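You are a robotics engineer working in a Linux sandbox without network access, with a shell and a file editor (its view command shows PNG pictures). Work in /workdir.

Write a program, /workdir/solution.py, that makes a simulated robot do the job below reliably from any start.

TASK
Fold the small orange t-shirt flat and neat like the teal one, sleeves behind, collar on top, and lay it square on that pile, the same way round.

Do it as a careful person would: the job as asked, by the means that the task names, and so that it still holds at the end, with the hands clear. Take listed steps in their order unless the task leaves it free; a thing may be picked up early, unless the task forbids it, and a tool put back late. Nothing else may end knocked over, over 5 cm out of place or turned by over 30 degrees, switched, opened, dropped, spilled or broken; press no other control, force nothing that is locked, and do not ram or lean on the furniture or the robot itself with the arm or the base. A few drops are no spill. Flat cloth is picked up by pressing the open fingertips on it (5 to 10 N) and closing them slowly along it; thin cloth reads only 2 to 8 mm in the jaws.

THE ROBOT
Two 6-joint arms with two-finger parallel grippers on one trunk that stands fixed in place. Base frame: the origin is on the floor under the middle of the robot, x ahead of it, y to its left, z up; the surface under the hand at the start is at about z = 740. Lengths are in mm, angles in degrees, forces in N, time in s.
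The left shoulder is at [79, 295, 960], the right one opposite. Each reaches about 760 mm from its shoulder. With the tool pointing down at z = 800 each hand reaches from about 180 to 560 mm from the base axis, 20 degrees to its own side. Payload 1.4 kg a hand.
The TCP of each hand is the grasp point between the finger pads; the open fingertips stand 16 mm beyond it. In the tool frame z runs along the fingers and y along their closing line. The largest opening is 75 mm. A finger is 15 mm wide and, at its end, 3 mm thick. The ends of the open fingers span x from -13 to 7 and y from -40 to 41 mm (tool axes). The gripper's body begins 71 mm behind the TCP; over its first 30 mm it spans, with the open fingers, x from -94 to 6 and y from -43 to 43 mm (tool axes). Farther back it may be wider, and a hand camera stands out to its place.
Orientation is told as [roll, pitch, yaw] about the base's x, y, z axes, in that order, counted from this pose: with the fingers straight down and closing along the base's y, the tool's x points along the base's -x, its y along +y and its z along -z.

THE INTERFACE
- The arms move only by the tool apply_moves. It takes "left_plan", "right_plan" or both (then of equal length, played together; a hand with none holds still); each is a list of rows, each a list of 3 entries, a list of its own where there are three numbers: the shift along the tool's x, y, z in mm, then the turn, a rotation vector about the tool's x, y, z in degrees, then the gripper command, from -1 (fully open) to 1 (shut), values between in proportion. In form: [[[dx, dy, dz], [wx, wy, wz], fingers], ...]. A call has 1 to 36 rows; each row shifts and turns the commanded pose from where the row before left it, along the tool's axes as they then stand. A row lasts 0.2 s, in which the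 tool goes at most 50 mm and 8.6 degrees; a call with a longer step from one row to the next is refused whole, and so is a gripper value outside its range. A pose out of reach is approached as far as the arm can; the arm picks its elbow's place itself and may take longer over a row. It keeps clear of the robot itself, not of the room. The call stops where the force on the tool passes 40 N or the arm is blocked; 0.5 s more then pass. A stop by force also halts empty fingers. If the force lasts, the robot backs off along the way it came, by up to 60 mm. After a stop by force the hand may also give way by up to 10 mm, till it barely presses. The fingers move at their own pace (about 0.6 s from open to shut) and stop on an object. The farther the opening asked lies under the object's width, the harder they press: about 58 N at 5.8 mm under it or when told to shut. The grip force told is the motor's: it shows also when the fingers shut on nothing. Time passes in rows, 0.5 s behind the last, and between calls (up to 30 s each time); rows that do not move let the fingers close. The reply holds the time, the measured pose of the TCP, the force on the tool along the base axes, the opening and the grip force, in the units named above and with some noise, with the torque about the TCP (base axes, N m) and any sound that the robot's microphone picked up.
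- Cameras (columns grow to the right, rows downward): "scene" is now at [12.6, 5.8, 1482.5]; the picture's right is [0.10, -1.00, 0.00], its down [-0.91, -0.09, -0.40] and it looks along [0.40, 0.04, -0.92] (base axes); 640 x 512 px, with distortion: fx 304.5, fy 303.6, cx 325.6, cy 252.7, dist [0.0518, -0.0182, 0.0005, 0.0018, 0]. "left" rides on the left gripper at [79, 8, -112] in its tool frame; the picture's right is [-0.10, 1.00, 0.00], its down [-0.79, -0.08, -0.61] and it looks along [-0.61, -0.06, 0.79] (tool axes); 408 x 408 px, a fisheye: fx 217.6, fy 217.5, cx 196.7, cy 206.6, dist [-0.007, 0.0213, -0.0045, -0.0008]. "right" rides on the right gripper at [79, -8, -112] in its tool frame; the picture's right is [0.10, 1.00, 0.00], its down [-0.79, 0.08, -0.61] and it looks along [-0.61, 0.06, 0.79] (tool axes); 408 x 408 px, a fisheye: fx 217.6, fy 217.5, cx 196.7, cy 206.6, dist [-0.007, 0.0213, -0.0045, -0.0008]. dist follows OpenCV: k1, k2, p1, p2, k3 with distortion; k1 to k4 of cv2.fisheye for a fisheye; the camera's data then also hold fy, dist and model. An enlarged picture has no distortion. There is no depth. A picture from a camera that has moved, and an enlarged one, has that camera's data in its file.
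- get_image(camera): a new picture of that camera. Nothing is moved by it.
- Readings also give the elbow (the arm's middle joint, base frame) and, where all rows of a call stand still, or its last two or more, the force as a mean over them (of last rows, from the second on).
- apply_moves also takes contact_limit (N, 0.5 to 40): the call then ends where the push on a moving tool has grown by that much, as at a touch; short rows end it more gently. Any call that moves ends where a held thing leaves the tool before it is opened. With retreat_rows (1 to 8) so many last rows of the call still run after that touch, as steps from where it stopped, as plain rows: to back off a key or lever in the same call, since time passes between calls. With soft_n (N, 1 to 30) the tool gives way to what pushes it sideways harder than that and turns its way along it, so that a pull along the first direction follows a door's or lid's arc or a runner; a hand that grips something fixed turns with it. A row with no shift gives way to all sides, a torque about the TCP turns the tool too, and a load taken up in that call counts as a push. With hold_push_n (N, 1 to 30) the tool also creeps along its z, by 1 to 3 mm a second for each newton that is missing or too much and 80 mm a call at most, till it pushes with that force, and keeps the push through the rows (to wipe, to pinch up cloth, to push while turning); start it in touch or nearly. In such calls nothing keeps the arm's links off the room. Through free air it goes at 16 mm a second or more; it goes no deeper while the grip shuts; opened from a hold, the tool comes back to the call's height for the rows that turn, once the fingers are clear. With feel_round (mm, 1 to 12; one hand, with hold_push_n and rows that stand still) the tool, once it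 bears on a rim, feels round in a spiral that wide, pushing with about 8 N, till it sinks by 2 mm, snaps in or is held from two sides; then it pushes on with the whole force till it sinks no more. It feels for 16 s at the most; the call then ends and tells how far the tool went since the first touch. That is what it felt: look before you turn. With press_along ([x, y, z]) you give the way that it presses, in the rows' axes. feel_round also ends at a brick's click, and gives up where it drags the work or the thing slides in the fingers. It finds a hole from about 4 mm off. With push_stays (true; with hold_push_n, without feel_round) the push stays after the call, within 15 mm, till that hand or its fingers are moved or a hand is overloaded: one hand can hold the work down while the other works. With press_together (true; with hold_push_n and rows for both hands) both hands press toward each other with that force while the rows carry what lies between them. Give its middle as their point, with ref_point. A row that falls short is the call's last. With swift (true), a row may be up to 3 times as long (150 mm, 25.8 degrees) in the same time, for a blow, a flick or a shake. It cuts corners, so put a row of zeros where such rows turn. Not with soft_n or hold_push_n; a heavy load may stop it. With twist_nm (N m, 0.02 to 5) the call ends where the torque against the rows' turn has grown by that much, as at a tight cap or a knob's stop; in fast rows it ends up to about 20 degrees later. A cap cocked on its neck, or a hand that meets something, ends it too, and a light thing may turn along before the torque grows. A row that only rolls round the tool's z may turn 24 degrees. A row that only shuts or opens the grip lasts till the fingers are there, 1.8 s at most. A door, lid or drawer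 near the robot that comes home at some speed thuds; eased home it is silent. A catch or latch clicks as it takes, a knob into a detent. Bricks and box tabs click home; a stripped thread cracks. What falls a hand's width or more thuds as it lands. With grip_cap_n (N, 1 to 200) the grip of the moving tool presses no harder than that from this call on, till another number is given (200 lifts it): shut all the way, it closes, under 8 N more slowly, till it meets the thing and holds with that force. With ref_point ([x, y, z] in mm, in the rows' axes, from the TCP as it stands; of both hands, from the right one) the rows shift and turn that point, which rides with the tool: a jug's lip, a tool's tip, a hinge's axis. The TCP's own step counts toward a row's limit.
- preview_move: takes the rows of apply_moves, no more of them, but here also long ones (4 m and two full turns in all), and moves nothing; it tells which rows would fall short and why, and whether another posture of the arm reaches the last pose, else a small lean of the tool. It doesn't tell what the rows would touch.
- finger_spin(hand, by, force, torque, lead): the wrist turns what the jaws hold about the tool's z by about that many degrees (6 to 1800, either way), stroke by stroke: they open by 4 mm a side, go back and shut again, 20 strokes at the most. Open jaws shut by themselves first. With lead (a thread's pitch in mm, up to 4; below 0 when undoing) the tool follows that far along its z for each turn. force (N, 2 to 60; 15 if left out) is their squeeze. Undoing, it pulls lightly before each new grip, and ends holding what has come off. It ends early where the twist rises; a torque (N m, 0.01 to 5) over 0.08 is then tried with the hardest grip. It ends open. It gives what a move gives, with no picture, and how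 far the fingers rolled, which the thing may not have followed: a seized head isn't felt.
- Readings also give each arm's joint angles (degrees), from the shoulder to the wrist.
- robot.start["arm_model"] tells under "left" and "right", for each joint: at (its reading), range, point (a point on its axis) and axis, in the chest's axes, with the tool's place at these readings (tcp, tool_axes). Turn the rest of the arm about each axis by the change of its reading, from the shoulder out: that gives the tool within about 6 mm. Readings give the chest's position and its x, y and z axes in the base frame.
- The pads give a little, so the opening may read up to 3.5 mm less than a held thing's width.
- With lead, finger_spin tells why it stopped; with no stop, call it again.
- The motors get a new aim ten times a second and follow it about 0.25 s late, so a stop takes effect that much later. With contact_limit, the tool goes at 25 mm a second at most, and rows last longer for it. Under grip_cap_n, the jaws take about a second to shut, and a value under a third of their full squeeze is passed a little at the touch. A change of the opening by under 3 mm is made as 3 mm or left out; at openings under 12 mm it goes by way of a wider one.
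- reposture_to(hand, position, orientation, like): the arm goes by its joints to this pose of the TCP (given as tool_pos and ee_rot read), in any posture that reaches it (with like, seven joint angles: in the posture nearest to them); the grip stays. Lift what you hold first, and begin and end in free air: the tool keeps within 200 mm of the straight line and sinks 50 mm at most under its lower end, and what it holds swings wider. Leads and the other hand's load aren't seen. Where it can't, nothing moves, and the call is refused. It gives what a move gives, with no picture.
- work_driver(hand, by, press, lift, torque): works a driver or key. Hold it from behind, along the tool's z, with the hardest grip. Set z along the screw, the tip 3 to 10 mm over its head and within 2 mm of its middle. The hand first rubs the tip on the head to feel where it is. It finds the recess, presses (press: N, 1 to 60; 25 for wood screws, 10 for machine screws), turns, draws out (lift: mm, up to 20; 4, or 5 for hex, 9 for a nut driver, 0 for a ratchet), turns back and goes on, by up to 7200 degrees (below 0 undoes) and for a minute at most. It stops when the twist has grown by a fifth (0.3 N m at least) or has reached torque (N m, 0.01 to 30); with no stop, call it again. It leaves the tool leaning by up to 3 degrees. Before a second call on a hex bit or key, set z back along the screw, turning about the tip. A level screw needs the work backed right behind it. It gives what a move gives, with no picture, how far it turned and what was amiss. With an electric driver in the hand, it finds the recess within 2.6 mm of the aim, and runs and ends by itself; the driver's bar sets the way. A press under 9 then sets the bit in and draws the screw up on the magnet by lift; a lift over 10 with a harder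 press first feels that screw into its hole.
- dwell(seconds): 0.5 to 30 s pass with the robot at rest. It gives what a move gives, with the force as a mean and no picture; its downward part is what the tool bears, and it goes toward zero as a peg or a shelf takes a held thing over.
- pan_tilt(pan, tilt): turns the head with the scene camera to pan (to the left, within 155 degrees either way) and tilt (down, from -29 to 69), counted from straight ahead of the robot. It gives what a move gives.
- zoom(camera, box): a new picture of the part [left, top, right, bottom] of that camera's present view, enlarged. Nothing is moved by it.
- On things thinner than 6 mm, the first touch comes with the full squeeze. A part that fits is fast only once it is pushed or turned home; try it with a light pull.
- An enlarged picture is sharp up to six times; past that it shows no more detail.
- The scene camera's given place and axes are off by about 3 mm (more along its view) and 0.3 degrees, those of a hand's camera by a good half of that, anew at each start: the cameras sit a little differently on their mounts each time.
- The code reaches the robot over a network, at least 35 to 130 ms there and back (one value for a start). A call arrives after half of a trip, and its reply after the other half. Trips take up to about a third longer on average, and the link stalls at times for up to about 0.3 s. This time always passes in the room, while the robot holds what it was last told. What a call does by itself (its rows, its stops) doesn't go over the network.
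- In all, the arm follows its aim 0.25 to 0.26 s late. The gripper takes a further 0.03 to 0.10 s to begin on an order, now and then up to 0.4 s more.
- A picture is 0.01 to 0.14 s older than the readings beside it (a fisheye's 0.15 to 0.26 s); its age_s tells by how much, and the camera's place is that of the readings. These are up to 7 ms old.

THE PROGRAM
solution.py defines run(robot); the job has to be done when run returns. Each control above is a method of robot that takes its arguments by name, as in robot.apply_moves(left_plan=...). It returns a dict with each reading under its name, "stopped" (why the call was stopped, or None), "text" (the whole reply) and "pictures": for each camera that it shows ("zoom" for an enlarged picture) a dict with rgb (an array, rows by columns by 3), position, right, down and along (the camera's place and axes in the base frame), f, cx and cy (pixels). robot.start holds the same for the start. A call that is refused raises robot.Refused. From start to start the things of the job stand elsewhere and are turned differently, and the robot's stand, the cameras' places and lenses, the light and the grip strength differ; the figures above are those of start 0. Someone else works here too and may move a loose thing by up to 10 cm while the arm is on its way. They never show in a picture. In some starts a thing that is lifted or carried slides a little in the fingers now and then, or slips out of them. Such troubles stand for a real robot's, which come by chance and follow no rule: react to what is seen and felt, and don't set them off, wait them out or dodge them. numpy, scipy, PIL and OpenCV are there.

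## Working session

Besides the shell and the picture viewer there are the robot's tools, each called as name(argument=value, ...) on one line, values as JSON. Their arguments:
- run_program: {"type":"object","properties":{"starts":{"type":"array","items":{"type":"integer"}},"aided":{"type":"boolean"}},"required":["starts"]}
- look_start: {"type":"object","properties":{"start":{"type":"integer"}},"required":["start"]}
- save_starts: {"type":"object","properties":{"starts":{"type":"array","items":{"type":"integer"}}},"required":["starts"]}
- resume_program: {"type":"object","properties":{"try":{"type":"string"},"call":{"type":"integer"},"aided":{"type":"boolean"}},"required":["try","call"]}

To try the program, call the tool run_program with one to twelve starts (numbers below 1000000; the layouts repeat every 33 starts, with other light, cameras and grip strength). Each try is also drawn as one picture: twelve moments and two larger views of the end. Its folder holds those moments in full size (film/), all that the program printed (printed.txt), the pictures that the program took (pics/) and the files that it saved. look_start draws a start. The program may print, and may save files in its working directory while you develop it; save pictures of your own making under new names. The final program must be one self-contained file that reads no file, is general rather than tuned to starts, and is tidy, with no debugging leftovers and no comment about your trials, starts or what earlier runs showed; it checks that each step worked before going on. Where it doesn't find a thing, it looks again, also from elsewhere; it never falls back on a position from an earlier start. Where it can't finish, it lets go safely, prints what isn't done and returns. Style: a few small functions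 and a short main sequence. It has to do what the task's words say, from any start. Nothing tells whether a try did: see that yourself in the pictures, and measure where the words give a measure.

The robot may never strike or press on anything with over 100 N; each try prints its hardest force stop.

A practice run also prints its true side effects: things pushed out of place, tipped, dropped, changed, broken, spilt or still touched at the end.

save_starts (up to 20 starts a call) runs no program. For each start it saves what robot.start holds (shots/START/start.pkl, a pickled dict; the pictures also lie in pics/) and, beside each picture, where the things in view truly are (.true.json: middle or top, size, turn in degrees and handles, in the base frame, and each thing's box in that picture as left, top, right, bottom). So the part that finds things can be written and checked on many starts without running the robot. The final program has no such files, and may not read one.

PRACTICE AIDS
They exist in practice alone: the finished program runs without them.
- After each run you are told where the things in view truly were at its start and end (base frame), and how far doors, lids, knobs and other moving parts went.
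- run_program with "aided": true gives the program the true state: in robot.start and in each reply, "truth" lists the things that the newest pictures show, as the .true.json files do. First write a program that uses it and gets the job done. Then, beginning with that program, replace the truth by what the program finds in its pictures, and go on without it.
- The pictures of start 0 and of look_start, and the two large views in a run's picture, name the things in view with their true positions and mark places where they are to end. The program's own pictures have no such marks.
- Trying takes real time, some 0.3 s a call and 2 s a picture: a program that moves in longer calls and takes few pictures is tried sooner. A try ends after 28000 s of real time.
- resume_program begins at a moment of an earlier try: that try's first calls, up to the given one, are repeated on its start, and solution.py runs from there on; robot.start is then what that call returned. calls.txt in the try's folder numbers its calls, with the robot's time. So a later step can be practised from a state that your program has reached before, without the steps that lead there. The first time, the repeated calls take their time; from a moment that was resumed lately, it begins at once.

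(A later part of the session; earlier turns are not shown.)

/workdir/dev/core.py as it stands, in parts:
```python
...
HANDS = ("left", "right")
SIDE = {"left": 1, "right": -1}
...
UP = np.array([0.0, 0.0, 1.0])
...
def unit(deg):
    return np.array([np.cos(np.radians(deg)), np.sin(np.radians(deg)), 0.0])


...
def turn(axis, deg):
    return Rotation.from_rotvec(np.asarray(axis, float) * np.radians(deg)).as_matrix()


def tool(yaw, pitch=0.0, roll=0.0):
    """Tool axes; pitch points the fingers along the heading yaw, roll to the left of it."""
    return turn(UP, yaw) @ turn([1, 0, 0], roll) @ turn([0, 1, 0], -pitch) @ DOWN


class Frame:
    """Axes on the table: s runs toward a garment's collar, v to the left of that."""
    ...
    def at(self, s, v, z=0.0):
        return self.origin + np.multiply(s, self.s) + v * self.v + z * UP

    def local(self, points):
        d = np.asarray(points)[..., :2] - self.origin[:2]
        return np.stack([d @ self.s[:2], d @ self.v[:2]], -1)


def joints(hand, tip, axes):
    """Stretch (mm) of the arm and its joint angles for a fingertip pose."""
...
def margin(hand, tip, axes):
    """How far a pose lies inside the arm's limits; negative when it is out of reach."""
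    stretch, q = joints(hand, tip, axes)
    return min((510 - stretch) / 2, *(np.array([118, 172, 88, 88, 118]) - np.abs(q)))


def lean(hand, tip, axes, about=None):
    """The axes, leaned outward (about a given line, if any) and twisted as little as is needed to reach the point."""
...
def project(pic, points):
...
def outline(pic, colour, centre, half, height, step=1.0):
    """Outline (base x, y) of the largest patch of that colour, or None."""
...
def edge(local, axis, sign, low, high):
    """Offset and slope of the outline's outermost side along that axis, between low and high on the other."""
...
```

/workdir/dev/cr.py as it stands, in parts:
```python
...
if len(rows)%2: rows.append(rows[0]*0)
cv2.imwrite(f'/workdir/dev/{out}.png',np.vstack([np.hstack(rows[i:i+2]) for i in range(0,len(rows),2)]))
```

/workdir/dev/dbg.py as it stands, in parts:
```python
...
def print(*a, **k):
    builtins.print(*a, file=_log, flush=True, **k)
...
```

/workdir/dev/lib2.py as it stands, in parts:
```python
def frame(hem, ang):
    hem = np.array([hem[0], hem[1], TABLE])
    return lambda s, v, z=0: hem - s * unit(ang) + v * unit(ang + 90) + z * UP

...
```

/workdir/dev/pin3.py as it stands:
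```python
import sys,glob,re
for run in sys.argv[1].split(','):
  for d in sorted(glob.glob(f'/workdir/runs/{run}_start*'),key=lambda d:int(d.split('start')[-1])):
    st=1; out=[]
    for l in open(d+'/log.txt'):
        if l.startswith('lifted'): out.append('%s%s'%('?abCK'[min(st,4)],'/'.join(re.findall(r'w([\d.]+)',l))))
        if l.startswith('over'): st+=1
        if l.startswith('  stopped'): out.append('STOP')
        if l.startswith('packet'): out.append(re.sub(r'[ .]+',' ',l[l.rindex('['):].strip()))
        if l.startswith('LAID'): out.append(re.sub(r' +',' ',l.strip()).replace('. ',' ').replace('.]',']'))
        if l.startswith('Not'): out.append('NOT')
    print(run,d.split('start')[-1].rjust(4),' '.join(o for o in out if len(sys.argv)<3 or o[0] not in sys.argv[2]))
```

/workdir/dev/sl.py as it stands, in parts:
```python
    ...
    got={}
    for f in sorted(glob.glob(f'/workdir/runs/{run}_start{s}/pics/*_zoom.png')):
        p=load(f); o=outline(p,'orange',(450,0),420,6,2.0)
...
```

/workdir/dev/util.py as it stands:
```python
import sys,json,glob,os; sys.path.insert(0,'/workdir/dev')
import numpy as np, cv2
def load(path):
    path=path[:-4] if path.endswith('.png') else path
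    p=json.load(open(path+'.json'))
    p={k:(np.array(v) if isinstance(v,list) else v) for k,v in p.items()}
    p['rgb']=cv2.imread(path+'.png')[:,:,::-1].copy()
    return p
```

run_program(starts=[200,201,202,203,204,205,206,207,208,209,210,211])

```text
start 200: the program ran to its end; ended at 183 s after 134 calls; force stops 0; side effects: none; picture: runs/063_start200/film.png
truly, at the start (base frame, mm): small orange t-shirt middle [428.0, 81.0, 742.0], its own corners (two of the hem, then the upper outer ends) [[642.0, 269.0, 742.0], [675.0, -62.0, 742.0], [338.0, -181.0, 743.0], [289.0, 321.0, 743.0]], the middle of its top edge [226.0, 62.0, 742.0], 100% lying open; folded teal t-shirt middle [430.0, -476.0, 771.0], turned 121.0 degrees; folded yellow t-shirt middle [418.0, -471.0, 750.0], turned 119.0 degrees
truly, at the end (base frame, mm): small orange t-shirt middle [354.0, 0.0, 755.0], its own corners (two of the hem, then the upper outer ends) [[263.0, -51.0, 757.0], [256.0, 20.0, 758.0], [352.0, -8.0, 753.0], [353.0, -7.0, 745.0]], the middle of its top edge [252.0, -9.0, 746.0], 26% lying open; folded teal t-shirt middle [430.0, -476.0, 771.0], turned 121.0 degrees; folded yellow t-shirt middle [418.0, -471.0, 750.0], turned 119.0 degrees

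start 201: the program ran to its end; ended at 183 s after 131 calls; force stops 0; side effects: none; picture: runs/063_start201/film.png
truly, at the start (base frame, mm): small orange t-shirt middle [489.0, 5.0, 742.0], its own corners (two of the hem, then the upper outer ends) [[718.0, 174.0, 742.0], [723.0, -159.0, 742.0], [377.0, -249.0, 743.0], [371.0, 255.0, 743.0]], the middle of its top edge [286.0, 2.0, 742.0], 100% lying open; folded teal t-shirt middle [383.0, -424.0, 771.0], turned 115.0 degrees; folded yellow t-shirt middle [370.0, -419.0, 750.0], turned 113.0 degrees
truly, at the end (base frame, mm): small orange t-shirt middle [360.0, 19.0, 755.0], its own corners (two of the hem, then the upper outer ends) [[264.0, -36.0, 766.0], [260.0, 12.0, 750.0], [342.0, 13.0, 748.0], [404.0, -17.0, 749.0]], the middle of its top edge [251.0, 15.0, 752.0], 26% lying open; folded teal t-shirt middle [383.0, -424.0, 771.0], turned 115.0 degrees; folded yellow t-shirt middle [370.0, -419.0, 750.0], turned 113.0 degrees

start 202: the program ran to its end; ended at 207 s after 157 calls; force stops 0; side effects: none; picture: runs/063_start202/film.png
truly, at the start (base frame, mm): small orange t-shirt middle [452.0, 44.0, 742.0], its own corners (two of the hem, then the upper outer ends) [[659.0, 240.0, 742.0], [704.0, -90.0, 742.0], [372.0, -221.0, 743.0], [304.0, 279.0, 743.0]], the middle of its top edge [251.0, 17.0, 742.0], 100% lying open; folded teal t-shirt middle [392.0, -375.0, 771.0], turned 91.0 degrees; folded yellow t-shirt middle [381.0, -368.0, 750.0], turned 89.0 degrees
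truly, at the end (base frame, mm): small orange t-shirt middle [368.0, 22.0, 755.0], its own corners (two of the hem, then the upper outer ends) [[281.0, -45.0, 757.0], [271.0, 2.0, 756.0], [372.0, 8.0, 745.0], [408.0, -18.0, 749.0]], the middle of its top edge [261.0, 16.0, 760.0], 27% lying open; folded teal t-shirt middle [392.0, -375.0, 771.0], turned 91.0 degrees; folded yellow t-shirt middle [381.0, -368.0, 750.0], turned 89.0 degrees

start 203: the program ran to its end; ended at 163 s after 129 calls; force stops 0; side effects: none; picture: runs/063_start203/film.png
truly, at the start (base frame, mm): small orange t-shirt middle [420.0, -47.0, 742.0], its own corners (two of the hem, then the upper outer ends) [[676.0, 78.0, 742.0], [620.0, -250.0, 742.0], [265.0, -277.0, 743.0], [349.0, 221.0, 743.0]], the middle of its top edge [220.0, -13.0, 742.0], 100% lying open
truly, at the end (base frame, mm): small orange t-shirt middle [347.0, 20.0, 755.0], its own corners (two of the hem, then the upper outer ends) [[257.0, -6.0, 750.0], [251.0, 59.0, 750.0], [320.0, -31.0, 766.0], [353.0, -22.0, 749.0]], the middle of its top edge [238.0, 28.0, 751.0], 25% lying open; folded teal t-shirt middle [420.0, -565.0, 771.0], turned 110.0 degrees; folded yellow t-shirt middle [407.0, -564.0, 750.0], turned 107.0 degrees

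start 204: the program ran to its end; ended at 179 s after 129 calls; force stops 0; side effects: none; picture: runs/063_start204/film.png
truly, at the start (base frame, mm): small orange t-shirt middle [498.0, 158.0, 742.0], its own corners (two of the hem, then the upper outer ends) [[736.0, 315.0, 742.0], [722.0, -18.0, 742.0], [372.0, -89.0, 743.0], [394.0, 415.0, 743.0]], the middle of its top edge [295.0, 167.0, 742.0], 100% lying open; folded teal t-shirt middle [442.0, -287.0, 771.0], turned 61.0 degrees; folded yellow t-shirt middle [439.0, -280.0, 750.0], turned 59.0 degrees
truly, at the end (base frame, mm): small orange t-shirt middle [359.0, 14.0, 756.0], its own corners (two of the hem, then the upper outer ends) [[260.0, -9.0, 751.0], [256.0, 23.0, 763.0], [335.0, -49.0, 771.0], [391.0, 18.0, 745.0]], the middle of its top edge [267.0, 22.0, 763.0], 23% lying open

start 205: the program ran to its end; ended at 165 s after 134 calls; force stops 0; side effects: none; picture: runs/063_start205/film.png
truly, at the start (base frame, mm): small orange t-shirt middle [429.0, -1.0, 742.0], its own corners (two of the hem, then the upper outer ends) [[668.0, 154.0, 742.0], [652.0, -178.0, 742.0], [302.0, -247.0, 743.0], [326.0, 257.0, 743.0]], the middle of its top edge [226.0, 9.0, 742.0], 100% lying open; folded teal t-shirt middle [415.0, -405.0, 771.0], turned 100.0 degrees; folded yellow t-shirt middle [401.0, -406.0, 750.0], turned 98.0 degrees
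truly, at the end (base frame, mm): small orange t-shirt middle [365.0, 11.0, 755.0], its own corners (two of the hem, then the upper outer ends) [[262.0, -40.0, 756.0], [253.0, 40.0, 750.0], [363.0, -53.0, 755.0], [411.0, 5.0, 747.0]], the middle of its top edge [258.0, 10.0, 753.0], 25% lying open; folded teal t-shirt middle [415.0, -405.0, 771.0], turned 100.0 degrees; folded yellow t-shirt middle [401.0, -406.0, 750.0], turned 98.0 degrees

start 206: the program ran to its end; ended at 184 s after 135 calls; force stops 0; side effects: none; picture: runs/063_start206/film.png
truly, at the start (base frame, mm): small orange t-shirt middle [501.0, 36.0, 742.0], its own corners (two of the hem, then the upper outer ends) [[752.0, 170.0, 742.0], [709.0, -160.0, 742.0], [354.0, -200.0, 743.0], [420.0, 301.0, 743.0]], the middle of its top edge [300.0, 62.0, 742.0], 100% lying open; folded teal t-shirt middle [410.0, -393.0, 771.0], turned 109.0 degrees; folded yellow t-shirt middle [397.0, -392.0, 750.0], turned 106.0 degrees
truly, at the end (base frame, mm): small orange t-shirt middle [358.0, 6.0, 754.0], its own corners (two of the hem, then the upper outer ends) [[259.0, -51.0, 755.0], [257.0, 1.0, 757.0], [354.0, -48.0, 768.0], [390.0, -30.0, 748.0]], the middle of its top edge [252.0, 3.0, 761.0], 25% lying open; folded teal t-shirt middle [410.0, -393.0, 771.0], turned 109.0 degrees; folded yellow t-shirt middle [397.0, -392.0, 750.0], turned 106.0 degrees

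start 207: the program ran to its end; ended at 172 s after 123 calls; force stops 0; side effects: none; picture: runs/063_start207/film.png
truly, at the start (base frame, mm): small orange t-shirt middle [456.0, 116.0, 742.0], its own corners (two of the hem, then the upper outer ends) [[723.0, 218.0, 742.0], [637.0, -104.0, 742.0], [280.0, -98.0, 743.0], [410.0, 390.0, 743.0]], the middle of its top edge [260.0, 169.0, 742.0], 100% lying open; folded teal t-shirt middle [367.0, -294.0, 771.0], turned 84.0 degrees; folded yellow t-shirt middle [357.0, -279.0, 750.0], turned 81.0 degrees
truly, at the end (base frame, mm): small orange t-shirt middle [358.0, 22.0, 755.0], its own corners (two of the hem, then the upper outer ends) [[258.0, -13.0, 756.0], [266.0, 11.0, 753.0], [348.0, 33.0, 760.0], [387.0, -7.0, 753.0]], the middle of its top edge [259.0, 9.0, 754.0], 25% lying open; folded teal t-shirt middle [367.0, -294.0, 771.0], turned 84.0 degrees

start 208: the program ran to its end; ended at 186 s after 147 calls; force stops 0; side effects: none; picture: runs/063_start208/film.png
truly, at the start (base frame, mm): small orange t-shirt middle [464.0, -58.0, 742.0], its own corners (two of the hem, then the upper outer ends) [[702.0, 99.0, 742.0], [689.0, -233.0, 742.0], [339.0, -306.0, 743.0], [359.0, 199.0, 743.0]], the middle of its top edge [261.0, -50.0, 742.0], 100% lying open; folded teal t-shirt middle [470.0, -477.0, 771.0], turned 103.0 degrees; folded yellow t-shirt middle [456.0, -478.0, 750.0], turned 100.0 degrees
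truly, at the end (base frame, mm): small orange t-shirt middle [330.0, 31.0, 755.0], its own corners (two of the hem, then the upper outer ends) [[252.0, -9.0, 752.0], [234.0, 11.0, 751.0], [339.0, -7.0, 776.0], [294.0, 23.0, 750.0]], the middle of its top edge [239.0, 33.0, 759.0], 24% lying open; folded teal t-shirt middle [470.0, -477.0, 771.0], turned 103.0 degrees; folded yellow t-shirt middle [456.0, -478.0, 750.0], turned 100.0 degrees

start 209: the program ran to its end; ended at 181 s after 136 calls; force stops 0; side effects: none; picture: runs/063_start209/film.png
truly, at the start (base frame, mm): small orange t-shirt middle [427.0, -14.0, 742.0], its own corners (two of the hem, then the upper outer ends) [[623.0, 193.0, 742.0], [686.0, -134.0, 742.0], [362.0, -284.0, 743.0], [267.0, 212.0, 743.0]], the middle of its top edge [228.0, -53.0, 742.0], 100% lying open; folded teal t-shirt middle [333.0, -455.0, 771.0], turned 109.0 degrees; folded yellow t-shirt middle [320.0, -454.0, 750.0], turned 107.0 degrees
truly, at the end (base frame, mm): small orange t-shirt middle [352.0, 4.0, 755.0], its own corners (two of the hem, then the upper outer ends) [[269.0, -42.0, 755.0], [256.0, 6.0, 759.0], [338.0, -53.0, 754.0], [340.0, -7.0, 745.0]], the middle of its top edge [324.0, 16.0, 774.0], 24% lying open; folded teal t-shirt middle [333.0, -455.0, 771.0], turned 109.0 degrees; folded yellow t-shirt middle [320.0, -454.0, 750.0], turned 107.0 degrees

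start 210: the program ran to its end; ended at 190 s after 136 calls; force stops 0; side effects: none; picture: runs/063_start210/film.png
truly, at the start (base frame, mm): small orange t-shirt middle [500.0, -60.0, 742.0], its own corners (two of the hem, then the upper outer ends) [[721.0, 121.0, 742.0], [741.0, -212.0, 742.0], [401.0, -318.0, 743.0], [370.0, 185.0, 743.0]], the middle of its top edge [297.0, -72.0, 742.0], 100% lying open; folded teal t-shirt middle [430.0, -481.0, 771.0], turned 119.0 degrees; folded yellow t-shirt middle [418.0, -475.0, 750.0], turned 116.0 degrees
truly, at the end (base frame, mm): small orange t-shirt middle [336.0, 24.0, 757.0], its own corners (two of the hem, then the upper outer ends) [[255.0, -22.0, 757.0], [247.0, 55.0, 758.0], [312.0, -39.0, 760.0], [341.0, -26.0, 750.0]], the middle of its top edge [333.0, 47.0, 771.0], 23% lying open; folded teal t-shirt middle [430.0, -481.0, 771.0], turned 119.0 degrees; folded yellow t-shirt middle [418.0, -475.0, 750.0], turned 116.0 degrees

start 211: the program ran to its end; ended at 167 s after 132 calls; force stops 0; side effects: none; picture: runs/063_start211/film.png
truly, at the start (base frame, mm): small orange t-shirt middle [447.0, 23.0, 742.0], its own corners (two of the hem, then the upper outer ends) [[723.0, 98.0, 742.0], [606.0, -214.0, 742.0], [251.0, -173.0, 743.0], [428.0, 300.0, 743.0]], the middle of its top edge [257.0, 94.0, 742.0], 100% lying open; folded teal t-shirt middle [311.0, -457.0, 771.0], turned 95.0 degrees; folded yellow t-shirt middle [297.0, -453.0, 750.0], turned 92.0 degrees
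truly, at the end (base frame, mm): small orange t-shirt middle [356.0, 16.0, 755.0], its own corners (two of the hem, then the upper outer ends) [[257.0, -33.0, 756.0], [252.0, 19.0, 757.0], [372.0, -5.0, 760.0], [374.0, 29.0, 757.0]], the middle of its top edge [249.0, 17.0, 760.0], 26% lying open; folded teal t-shirt middle [311.0, -457.0, 771.0], turned 95.0 degrees; folded yellow t-shirt middle [297.0, -453.0, 750.0], turned 92.0 degrees
```

```bash
cd /workdir/dev; for s in 200 203 206 209 201 204 207 210 202 205 208 211; do echo "$(python3 pin3.py 063 | grep " $s ") $(head -1 ../runs/063_start$s/log.txt) $(grep trim ../runs/063_start$s/log.txt | sed 's/np.float64//g')"; done; python3 t15.py 063; python3 sl.py a 063 200,203,206,209,201,204,207,210,202,205,208,211 1;  python3 st.py b 063 200,203,206,209,201,204,207,210,202,205,208,211 0.8
```

```text
063  200 a2.0/3.8 b2.0/3.2 C1.7/3.2 [229 199 ] {'cuff': 6, 'ds': 0} trim hem 24 crease 187 B 163 middle 2 slopes [(-1.4), (77.9)]
063  203 a3.1/2.0 b2.0/2.7 C3.1/3.1 [214 179 ] {'cuff': 6, 'ds': 0} trim hem 20 crease 150 B 130 middle 4 slopes [(-8.2), (73.3)]
063  206 a2.3/3.8 b2.3/3.5 C2.0/2.9 [219 178 ] {'cuff': 6, 'ds': 0} trim hem 19 crease 187 B 169 middle -1 slopes [(-5.0), (75.1)]
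063  209 a3.4/3.4 b2.1/3.6 C3.1/2.9 [200 185 ] {'cuff': 6, 'ds': 0} trim hem 24 crease 201 B 177 middle -4 slopes [(-8.3), (55.0)]
063  201 a2.0/3.4 b3.4/3.4 C2.7/3.1 [217 195 ] {'cuff': 10, 'ds': 7} trim hem 25 crease 169 B 145 middle -4 slopes [(-7.6), (71.7)]
063  204 a2.0/3.5 b3.2/2.6 C2.0/2.6 [215 176 ] {'cuff': 10, 'ds': 7} trim hem 23 crease 183 B 160 middle 0 slopes [(-3.7), (83.7)]
063  207 a1.6/3.2 b3.2/3.5 C3.0/2.4 [220 187 ] {'cuff': 10, 'ds': 7} trim hem 21 crease 178 B 157 middle -1 slopes [(-4.6), (93.1)]
063  210 a1.4/3.2 b1.8/3.2 C2.5/2.5 [199 182 ] {'cuff': 10, 'ds': 7} trim hem 22 crease 191 B 169 middle 1 slopes [(-8.0), (64.3)]
063  202 a2.5/2.9 b2.9/3.6 C3.2/2.9 [213 196 ] {'cuff': 1, 'ds': 0} trim hem 23 crease 211 B 188 middle -0 slopes [(-11.5), (46.4)]
063  205 a2.4/2.1 b3.1/3.1 C2.8/1.8 [216 183 ] {'cuff': 1, 'ds': 0} trim hem 16 crease 186 B 170 middle -2 slopes [(-11.1), (58.4)]
063  208 a1.9/2.6 b3.2/3.6 C2.9/2.1 [210 179 ] {'cuff': 1, 'ds': 0} trim hem 14 crease 197 B 182 middle 5 slopes [(-18.7), (60.5)]
063  211 a2.0/3.7 b2.0/3.6 C2.9/3.1 [223 195 ] {'cuff': 1, 'ds': 0} trim hem 20 crease 199 B 179 middle 0 slopes [(-6.8), (60.8)]
063 200 len 443 crease 200 (57.4 deg) tips 18 neck 19  T 182  slide -49 presses 0
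063 201 len 442 crease 173 (59.9 deg) tips 11 neck 19  T 161  slide -104 presses 0
063 202 len 438 crease 210 (45.4 deg) tips 4 neck 14  T 206  slide -24 presses 0
063 203 len 442 crease 172 (63.0 deg) tips 6 neck 11  T 167  slide -97 presses 0
063 204 len 442 crease 185 (60.1 deg) tips 12 neck 16  T 173  slide -77 presses 0
063 205 len 442 crease 175 (43.8 deg) tips -2 neck 11  T 177  slide -91 presses 0
063 206 len 441 crease 188 (60.7 deg) tips 8 neck 13  T 180  slide -67 presses 0
063 207 len 449 crease 193 (68.7 deg) tips 14 neck 17  T 179  slide -61 presses 0
063 208 len 428 crease 186 (40.3 deg) tips -10 neck 6  T 197  slide -63 presses 0
063 209 len 442 crease 196 (51.6 deg) tips 8 neck 17  T 187  slide -56 presses 0
063 210 len 445 crease 190 (45.6 deg) tips 7 neck 15  T 182  slide -66 presses 0
063 211 len 445 crease 208 (57.1 deg) tips 7 neck 14  T 201  slide -27 presses 0
```

View /workdir/dev/a.png

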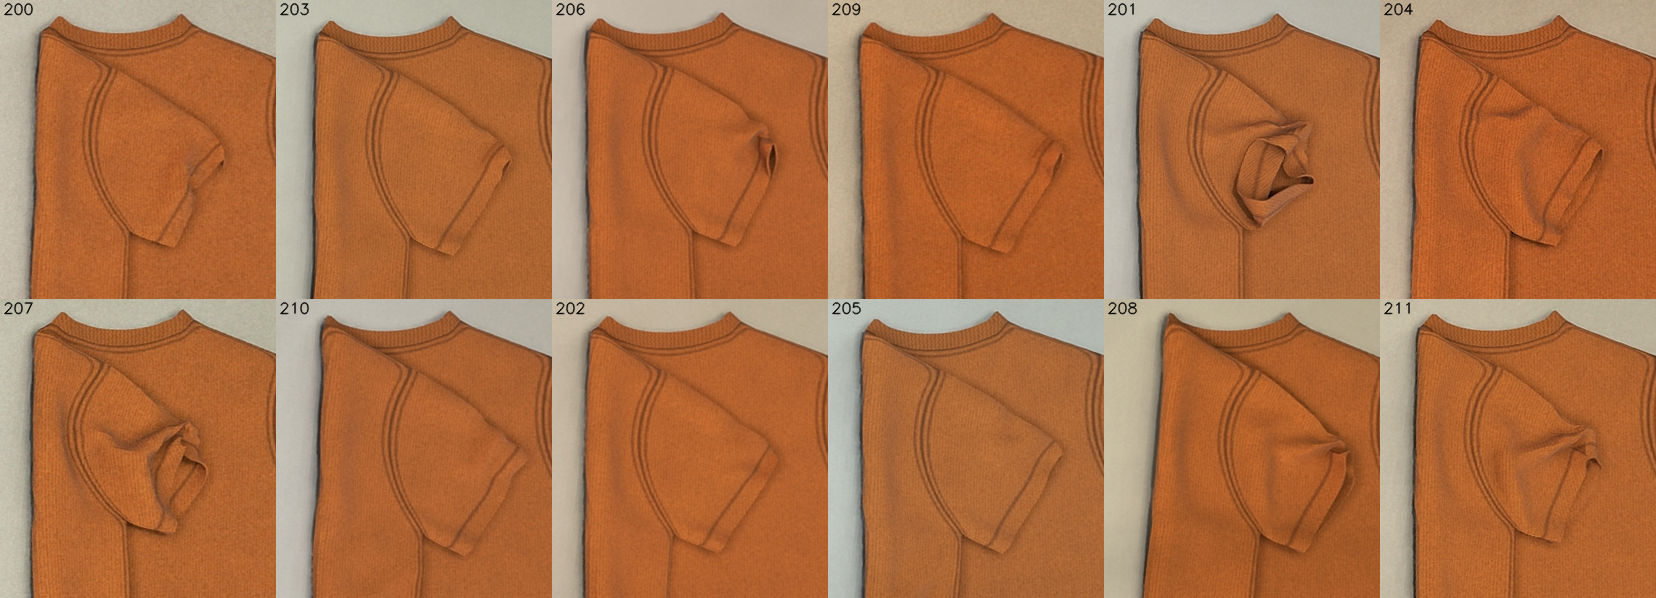

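View /workdir/dev/b.png

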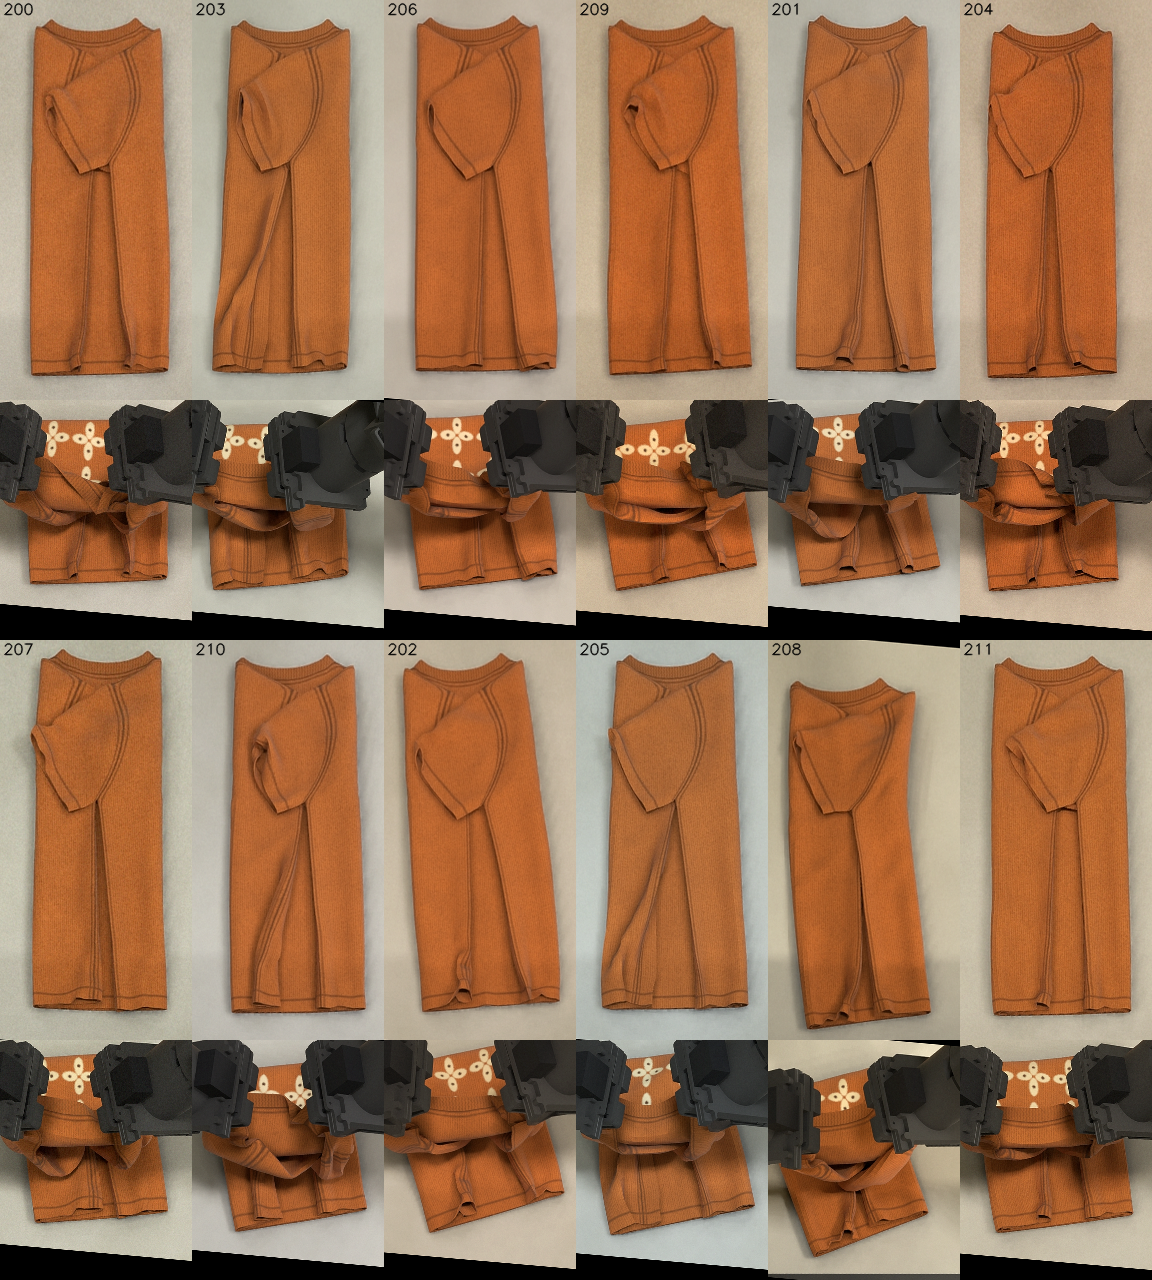

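```bash
cd /workdir/dev && cat > pk2.py <<'EOF'
# usage: pk2.py out run starts : the packet just after the collar fold; prints the mid-fold measures
from util import *
from core import *
out,run=sys.argv[1],sys.argv[2]; k=1.0; cols=[]
for s in sys.argv[3].split(','):
    fs=sorted(glob.glob(f'/workdir/runs/{run}_start{s}/pics/*_zoom.png')); P=[]; strip=None
    for f in fs:
        p=load(f); o=outline(p,'orange',(450,0),330,8,3.0)
        if o is None: continue
        e=np.ptp(o,axis=0); c=(o.max(0)+o.min(0))/2
        if e[0]>400 and e[1]<260: strip=p
        d=project(p,np.c_[o,np.full(len(o),754)])
        if d.min()<3 or (d.max(0)>np.array(p['rgb'].shape[1::-1])-4).any(): continue
        if strip and 150<e[0]<300 and 140<e[1]<260 and abs(c[1])<70: P.append(p)
    if len(P)<2: continue
    o=outline(P[0],'orange',(350,0),200,8); F=Frame((0,0),0); l=F.local(o); hem=edge(l,0,-1,-45,45)
    F=Frame((hem(0),0),-np.degrees(np.arctan(hem[1]))); l=F.local(o)
    o2=outline(P[1],'orange',(350,0),200,14); l2=F.local(o2); cr=edge(l2,0,1,-60,60); v=(l2[:,1].max()+l2[:,1].min())/2
    print(s,'hem ang %.1f B %.0f | after: crease %.0f ang %.1f tips %.0f neck %.0f'%(F.angle,l[:,0].max(),cr(v),-np.degrees(cr[1]),l2[:,0].min(),edge(l2,0,-1,v-15,v+15)(v)))
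    x,y=np.meshgrid(np.arange(500,205,-1/k),np.arange(145,-125,-1/k),indexing='ij'); p=P[1]
    uv=project(p,np.dstack([x,y,np.full_like(x,754)])).astype(np.float32)
    im=cv2.remap(p['rgb'],uv[...,0],uv[...,1],cv2.INTER_CUBIC)[...,::-1].astype(float)
    im=(im*(190/np.percentile(im,90))).clip(0,255).astype(np.uint8); cv2.putText(im,s,(3,14),0,0.5,(0,0,0),1,cv2.LINE_AA); cols.append(im)
while len(cols)%6: cols.append(np.zeros_like(cols[0]))
cv2.imwrite(f'/workdir/dev/{out}.png',np.vstack([np.hstack(cols[i:i+6]) for i in range(0,len(cols),6)]))
EOF
python3 pk2.py a 063 200,203,206,209,201,204,207,210,202,205,208,211
```

```text
200 hem ang 1.8 B 205 | after: crease 198 ang 0.1 tips -30 neck -7
203 hem ang 6.2 B 205 | after: crease 198 ang -3.8 tips -14 neck -11
206 hem ang 6.4 B 214 | after: crease 204 ang 6.2 tips -5 neck -2
209 hem ang 10.2 B 203 | after: crease 196 ang -0.9 tips -3 neck -2
201 hem ang 7.1 B 208 | after: crease 199 ang 1.1 tips -16 neck -8
204 hem ang 5.0 B 211 | after: crease 203 ang -6.0 tips -2 neck -2
207 hem ang 4.1 B 207 | after: crease 204 ang 2.6 tips -14 neck -2
210 hem ang 8.6 B 199 | after: crease 186 ang -2.0 tips -11 neck -10
202 hem ang 16.1 B 210 | after: crease 204 ang -0.5 tips -2 neck -1
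205 hem ang 10.9 B 211 | after: crease 204 ang -1.4 tips -5 neck -2
208 hem ang 21.0 B 206 | after: crease 203 ang -4.6 tips -4 neck -2
211 hem ang 7.5 B 213 | after: crease 204 ang 4.4 tips -15 neck -3
```

View /workdir/dev/a.png

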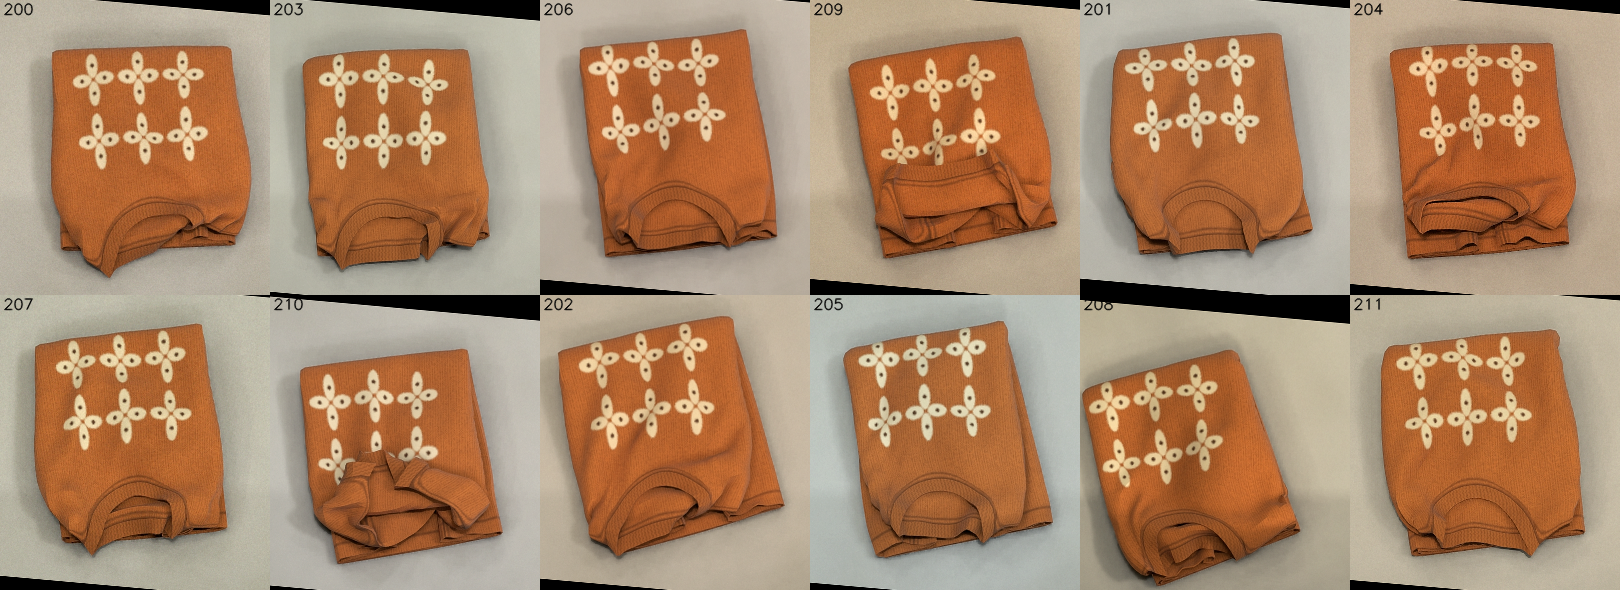

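```bash
cd /workdir/dev && cat > t17.py <<'EOF'
from util import *
from core import *
def path(frame,hand,skew,rise=0.8,short=25,tilt=34,yaws=(40,90,110)):
    side=SIDE[hand]; line=215; out=unit(side*50)[:2]
    inner=np.array([427,side*82])-out*34
    start=frame.at(*inner+out*16.5); end=frame.at(2*line-inner[0]+short,inner[1]+side*8,26); R=[]
    for t in np.linspace(0,1,21):
        p=start+(end-start)*(1-np.cos(np.pi*t))/2+UP*rise*(inner[0]-line)*np.sin(np.pi*t)
        p=p+frame.v*skew*np.interp(t,[0,0.45,0.7,1],[0,1,1,0])
        yaw=frame.angle-side*np.interp(t,[0,0.5,1],yaws); towards=frame.angle-side*np.interp(t,[0,0.4],[40,90])
        axes=turn(unit(towards-90),tilt)@tool(yaw); l=lean(hand,p,axes,None if t else axes[:,1])
        R.append((p,axes,l))
    return R
if __name__=='__main__':
  F=Frame((226,10),-2)
  for skew in (35,0):
    for hand in HANDS:
        print(skew,hand)
        for i,(p,a,l) in enumerate(path(F,hand,skew)):
            if i%2==0: print(' ',i,p.round(),'m %.0f -> %.0f'%(margin(hand,p,a),margin(hand,p,l)),'dev %.0f'%np.degrees(Rotation.from_matrix(a.T@l).magnitude()),round(joints(hand,p,a)[0]),joints(hand,p,a)[1].round())
EOF
python3 t17.py; grep -n "skew" steps_0*.py exp_collar.py | head
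```

```text
35 left
  0 [644.  64. 740.] m 0 -> 4 dev 2 510 [ 79.  32.  37. -12. -19.]
  2 [635.  72. 788.] m -3 -> 6 dev 4 515 [ 79.  22.  51. -20. -29.]
  4 [610.  80. 832.] m -2 -> 7 dev 4 514 [ 72.  24.  61. -26. -40.]
  6 [569.  89. 868.] m 2 -> 6 dev 2 506 [ 61.  37.  66. -30. -51.]
  8 [519.  98. 894.] m 10 -> 10 dev 0 491 [ 51.  50.  70. -33. -63.]
  10 [462. 103. 905.] m 29 -> 29 dev 0 437 [ 32.  78.  59. -33. -71.]
  12 [406. 104. 902.] m 38 -> 38 dev 0 383 [ 19.  98.  50. -32. -72.]
  14 [355. 105. 884.] m 46 -> 46 dev 0 328 [ 10. 115.  41. -31. -72.]
  16 [314.  95. 853.] m 43 -> 43 dev 0 278 [  5. 129.  29. -30. -70.]
  18 [287.  84. 812.] m 33 -> 33 dev 0 239 [  6. 139.  15. -28. -69.]
  20 [278.  72. 766.] m 28 -> 28 dev 0 218 [ 15. 144.  -0. -27. -69.]
35 right
  0 [639. -73. 740.] m 5 -> 5 dev 0 500 [74. 43. 31. 10. 16.]
  2 [630. -65. 788.] m 1 -> 5 dev 2 508 [73. 34. 44. 17. 24.]
  4 [605. -56. 832.] m -0 -> 4 dev 2 510 [68. 31. 54. 23. 33.]
  6 [565. -46. 868.] m 2 -> 7 dev 2 505 [61. 38. 60. 27. 42.]
  8 [514. -36. 894.] m 8 -> 8 dev 0 493 [52. 48. 64. 30. 50.]
  10 [458. -29. 905.] m 32 -> 32 dev 0 445 [35. 75. 52. 29. 56.]
  12 [401. -27. 902.] m 45 -> 45 dev 0 396 [23. 94. 43. 28. 55.]
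  14 [350. -24. 884.] m 55 -> 55 dev 0 346 [ 15. 110.  33.  26.  54.]
  16 [309. -34. 853.] m 47 -> 47 dev 0 293 [  9. 125.  22.  25.  55.]
  18 [283. -44. 812.] m 36 -> 36 dev 0 248 [  9. 136.  10.  24.  56.]
  20 [274. -56. 766.] m 28 -> 28 dev 0 218 [ 15. 144.  -4.  24.  61.]
0 left
  0 [644.  64. 740.] m 0 -> 4 dev 2 510 [ 79.  32.  37. -12. -19.]
  2 [635.  64. 788.] m -3 -> 5 dev 4 517 [ 82.  14.  55. -19. -28.]
  4 [609.  65. 832.] m -4 -> 5 dev 4 517 [ 77.  14.  65. -25. -38.]
  6 [568.  66. 868.] m -0 -> 4 dev 2 510 [ 64.  31.  67. -29. -49.]
  8 [517.  67. 894.] m 7 -> 7 dev 0 496 [ 53.  46.  70. -32. -59.]
  10 [461.  68. 905.] m 31 -> 31 dev 0 443 [ 34.  75.  57. -32. -66.]
  12 [404.  69. 902.] m 40 -> 40 dev 0 390 [ 21.  96.  48. -31. -66.]
  14 [353.  70. 884.] m 50 -> 50 dev 0 337 [ 12. 112.  38. -30. -66.]
  16 [313.  71. 853.] m 45 -> 45 dev 0 286 [  7. 127.  27. -29. -66.]
  18 [287.  72. 812.] m 34 -> 34 dev 0 244 [  7. 138.  14. -27. -66.]
  20 [278.  72. 766.] m 28 -> 28 dev 0 218 [ 15. 144.  -0. -27. -69.]
0 right
  0 [639. -73. 740.] m 5 -> 5 dev 0 500 [74. 43. 31. 10. 16.]
  2 [630. -73. 788.] m 2 -> 6 dev 2 506 [71. 37. 42. 17. 25.]
  4 [604. -71. 832.] m 2 -> 7 dev 2 506 [65. 37. 52. 23. 35.]
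  6 [564. -69. 868.] m 6 -> 6 dev 0 498 [57. 44. 58. 28. 44.]
  8 [513. -67. 894.] m 13 -> 13 dev 0 484 [48. 54. 63. 31. 54.]
  10 [456. -64. 905.] m 35 -> 35 dev 0 433 [32. 80. 53. 30. 60.]
  12 [400. -62. 902.] m 44 -> 44 dev 0 382 [20. 98. 44. 29. 60.]
  14 [349. -59. 884.] m 54 -> 54 dev 0 331 [ 11. 114.  34.  28.  59.]
  16 [308. -57. 853.] m 44 -> 44 dev 0 282 [  6. 128.  23.  26.  58.]
  18 [283. -56. 812.] m 34 -> 34 dev 0 242 [  7. 138.  10.  24.  58.]
  20 [274. -56. 766.] m 28 -> 28 dev 0 218 [ 15. 144.  -4.  24.  61.]
steps_051.py:155:            p = p + frame.v * V["skew"][side < 0] * np.interp(t, V["knots"], [0, 1, 1, 0])
steps_061.py:171:            p = p + frame.v * V["skew"] * np.interp(t, [0, 0.45, 0.7, 1], [0, 1, 1, 0])
steps_062.py:170:            p = p + frame.v * V["skew"] * np.interp(t, [0, 0.45, 0.7, 1], [0, 1, 1, 0])
```

```bash
cd /workdir/dev && for r in 036 037 038 039 040 041 042 043 044 045 046 047 051; do d=$(ls -d ../runs/${r}_start* 2>/dev/null| head -1); [ -n "$d" ] && echo "$r n=$(ls -d ../runs/${r}_start* | wc -l): $(grep -o 'collar=dict(.*' $d/solution.py | cut -c1-200) || $(grep -A2 '^VAR = ' $d/solution.py | tr '\n' ' '| cut -c1-330)"; done; grep -h -B1 -A3 "stopped" ../runs/04[3-7]_start*/log.txt | grep stopped | cut -c1-260 | head -20
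```

```text
036 n=1: collar=dict(opening=30, slant=40, s=423, inset=3, short=24, taut=7, z=26, lean=34, wipe=40, end=20, wdir=35, dip=0, rise=0.75), || VAR = {}  # ---- development hooks 
037 n=1: collar=dict(opening=30, slant=40, s=423, inset=3, short=24, taut=7, z=26, lean=34, wipe=40, end=20, wdir=35, dip=0, rise=0.75), || VAR = {}  # ---- development hooks 
038 n=1: collar=dict(opening=30, slant=40, s=423, inset=3, short=24, taut=7, z=26, lean=34, wipe=40, end=20, wdir=35, dip=0, rise=0.75), || VAR = {}  # ---- development hooks 
039 n=12: collar=dict(inset=-6, taut=5)), 6: dict(collar=dict(inset=-6, taut=5, **_T)),
collar=dict(inset=-6, taut=5, **_T)), 18: dict(collar=dict(inset=-6, taut=5)),
collar=dict(inset=-6, taut=5, **_T), firm=0.5), 32: dict(collar=dict(inset=-6, taut=5), firm=0.5)}
collar=dict(opening=33, slant=50, s=427, inset=-2, short=24, taut=8, z=26, lean=34, wipe=40, end=20, wdir=35, dip=0, rise=0.75, round=2.0), || VAR = {0: {}, 2: dict(collar=_T), 5: dict(collar=dict(inset=-6, taut=5)), 6: dict(collar=dict(inset=-6, taut=5, **_T)),        11: dict(collar=_T), 14: {}, 16: dict(collar=dict(inset=-6, taut=5, **_T)), 18: dict(collar=dict(inset=-6, taut=5)),        21: {}, 24: dict(collar=_T, firm=0.5), 25: dict(collar=dict(inset=-6, taut=5, *
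040 n=12: collar=dict(slant=50, s=427, inset=-1, short=16, taut=8, z=26, rise=0.75, round=2.0), || VAR = {}  # ---- development hooks 
041 n=8: collar=dict(slant=50, s=427, inset=-1, short=16, taut=8, z=26, rise=0.75, round=2.0), || VAR = {}  # ---- development hooks 
042 n=6: collar=dict(slant=50, s=427, inset=-1, short=16, taut=8, z=26, rise=0.75, round=2.0), || VAR = {}  # ---- development hooks 
043 n=12: collar=dict(slant=50, s=427, inset=-1, short=16, taut=8, z=26, rise=0.75, round=2.0), || VAR = {33: {}, 35: _H, 38: _A_, 39: {**_A_, **_H}, 44: {}, 47: _H, 49: _A_, 51: {**_A_, **_H}, 54: {}, 57: _H, 58: _A_, 65: {**_A_, **_H}}  # ---- development hooks 
044 n=1: collar=dict(slant=50, s=427, inset=-1, short=16, taut=8, z=26, rise=0.75, round=2.0), || VAR = {33: {}, 35: _H, 38: _A_, 39: {**_A_, **_H}, 44: {}, 47: _H, 49: _A_, 51: {**_A_, **_H}, 54: {}, 57: _H, 58: _A_, 65: {**_A_, **_H}}  # ---- development hooks 
045 n=4: collar=dict(slant=50, s=427, inset=-1, short=16, taut=8, z=26, rise=0.75, round=2.0), || VAR = {33: {}, 35: _H, 38: _A_, 39: {**_A_, **_H}, 44: {}, 47: _H, 49: _A_, 51: {**_A_, **_H}, 54: {}, 57: _H, 58: _A_, 65: {**_A_, **_H}}  # ---- development hooks 
046 n=12: collar=dict(slant=50, s=427, inset=-1, short=16, taut=8, z=26, rise=0.75, round=2.0), || VAR = {66: {}, 68: _N, 71: _W, 77: {**_N, **_S}, 80: {}, 84: _N, 87: _S, 98: {**_W, **_N}, 91: {}, 72: _S, 90: _A_, 79: _A_}  # ---- development hooks 
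047 n=12:  || VAR = {99: {}, 124: {**_D2, **_R6}, 113: _D3, 110: {**_D2, **_R6},        105: _H2, 117: {**_H2, **_D2, **_R6}, 131: {**_H2, **_D3}, 114: {**_H3, **_R6},        104: _H3, 120: {**_H3, **_D2, **_R6}, 122: {**_H3, **_D3}, 103: {**_H3, **_D2}} 
051 n=12: collar=dict(skew=(k, k))) for n, k in {147: 30, 157: 50, 137: 30, 156: 50, 149: 30, 164: 50, 145: 30, 138: 50, 140: 30, 142: 50, 144: 30, 152: 50}.items()}
collar=dict(slant=50, s=427, inset=-1, short=16, taut=8, z=26, rise=(0.8, 0.8), skew=(0, 0), knots=[0, 0.45, 0.7, 1], roll=0, swift=False, ts=list(np.arange(1, 21) / 20)), || VAR = {n: dict(collar=dict(skew=(k, k))) for n, k in {147: 30, 157: 50, 137: 30, 156: 50, 149: 30, 164: 50, 145: 30, 138: 50, 140: 30, 142: 50, 144: 30, 152: 50}.items()}  # ---- development hooks 
  stopped: None ["right hand out of reach, approached as far as the arm can: row 1 (row 1: the arm would meet the robot's body; short by 4.0 mm and 0.0 degrees)"]
  stopped: None ["right hand out of reach, approached as far as the arm can: row 3 (row 3: the arm would meet the robot's body; short by 6.0 mm and 0.0 degrees)"]
  stopped: None ['left hand out of reach, approached as far as the arm can: row 19 (row 19: the arm would meet the other arm; short by 16.0 mm and 2.0 degrees)', 'right hand out of reach, approached as far as the arm can: row 19 (row 19: the arm would meet the
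  stopped: stopped in row 1 (left hand): the arm was blocked (arm near the other arm); the commanded pose is now the measured one ['left hand out of reach, approached as far as the arm can: row 1 (row 1: the arm would meet the other arm; short by 19.0 mm and 2
  stopped: None ['left hand out of reach, approached as far as the arm can: row 1 (row 1: the arm would meet the other arm; short by 22.0 mm and 3.0 degrees)', 'right hand out of reach, approached as far as the arm can: row 1 (row 1: the arm would meet the oth
  stopped: None ['left hand out of reach, approached as far as the arm can: row 19 (row 19: the arm would meet the other arm; short by 17.0 mm and 2.0 degrees)', 'right hand out of reach, approached as far as the arm can: row 19 (row 19: the arm would meet the
  stopped: stopped in row 1 (left hand): the arm was blocked (arm near the other arm); the commanded pose is now the measured one ['left hand out of reach, approached as far as the arm can: row 1 (row 1: the arm would meet the other arm; short by 18.0 mm and 2
  stopped: None ['left hand out of reach, approached as far as the arm can: row 1 (row 1: the arm would meet the other arm; short by 23.0 mm and 3.0 degrees)', 'right hand out of reach, approached as far as the arm can: row 1 (row 1: the arm would meet the oth
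  stopped: None ['left hand out of reach, approached as far as the arm can: row 1 (row 1: the arm would meet the other arm; short by 13.0 mm and 0.0 degrees)']
  stopped: None ['right hand out of reach, approached as far as the arm can: row 1 (row 1: the arm would meet the other arm; short by 15.0 mm and 0.0 degrees)']
  stopped: None ['right hand out of reach, approached as far as the arm can: row 1 (row 1: the arm would meet the other arm; short by 3.0 mm and 0.0 degrees)']
  stopped: None ['right hand out of reach, approached as far as the arm can: row 1 (row 1: the arm would meet the other arm; short by 15.0 mm and 0.0 degrees)']
  stopped: None ['right hand out of reach, approached as far as the arm can: row 1 (row 1: the arm would meet the other arm; short by 3.0 mm and 0.0 degrees)']
  stopped: None ['right hand out of reach, approached as far as the arm can: row 1 (row 1: the arm would meet the other arm; short by 3.0 mm and 0.0 degrees)']
  stopped: None ['left hand out of reach, approached as far as the arm can: row 19 (row 19: the arm would meet the other arm; short by 11.0 mm and 3.0 degrees)', 'right hand out of reach, approached as far as the arm can: row 19 (row 19: the arm would meet the
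  stopped: stopped in row 1 (left hand): the arm was blocked (arm near the other arm); the commanded pose is now the measured one ['left hand out of reach, approached as far as the arm can: row 1 (row 1: the arm would meet the other arm; short by 23.0 mm and 5
  stopped: stopped in row 1 (left hand): the arm was blocked (arm near the other arm); the commanded pose is now the measured one ['left hand out of reach, approached as far as the arm can: row 1 (row 1: the arm would meet the other arm; short by 26.0 mm and 0
  stopped: None ['left hand out of reach, approached as far as the arm can: row 1 (row 1: the arm would meet the other arm; short by 31.0 mm and 0.0 degrees)', 'right hand out of reach, approached as far as the arm can: row 1 (row 1: the arm would meet the oth
  stopped: None ['right hand out of reach, approached as far as the arm can: row 1 (row 1: the arm would meet the other arm; short by 4.0 mm and 0.0 degrees)']
  stopped: None ['right hand out of reach, approached as far as the arm can: row 1 (row 1: the arm would meet the other arm; short by 9.0 mm and 0.0 degrees)']
```

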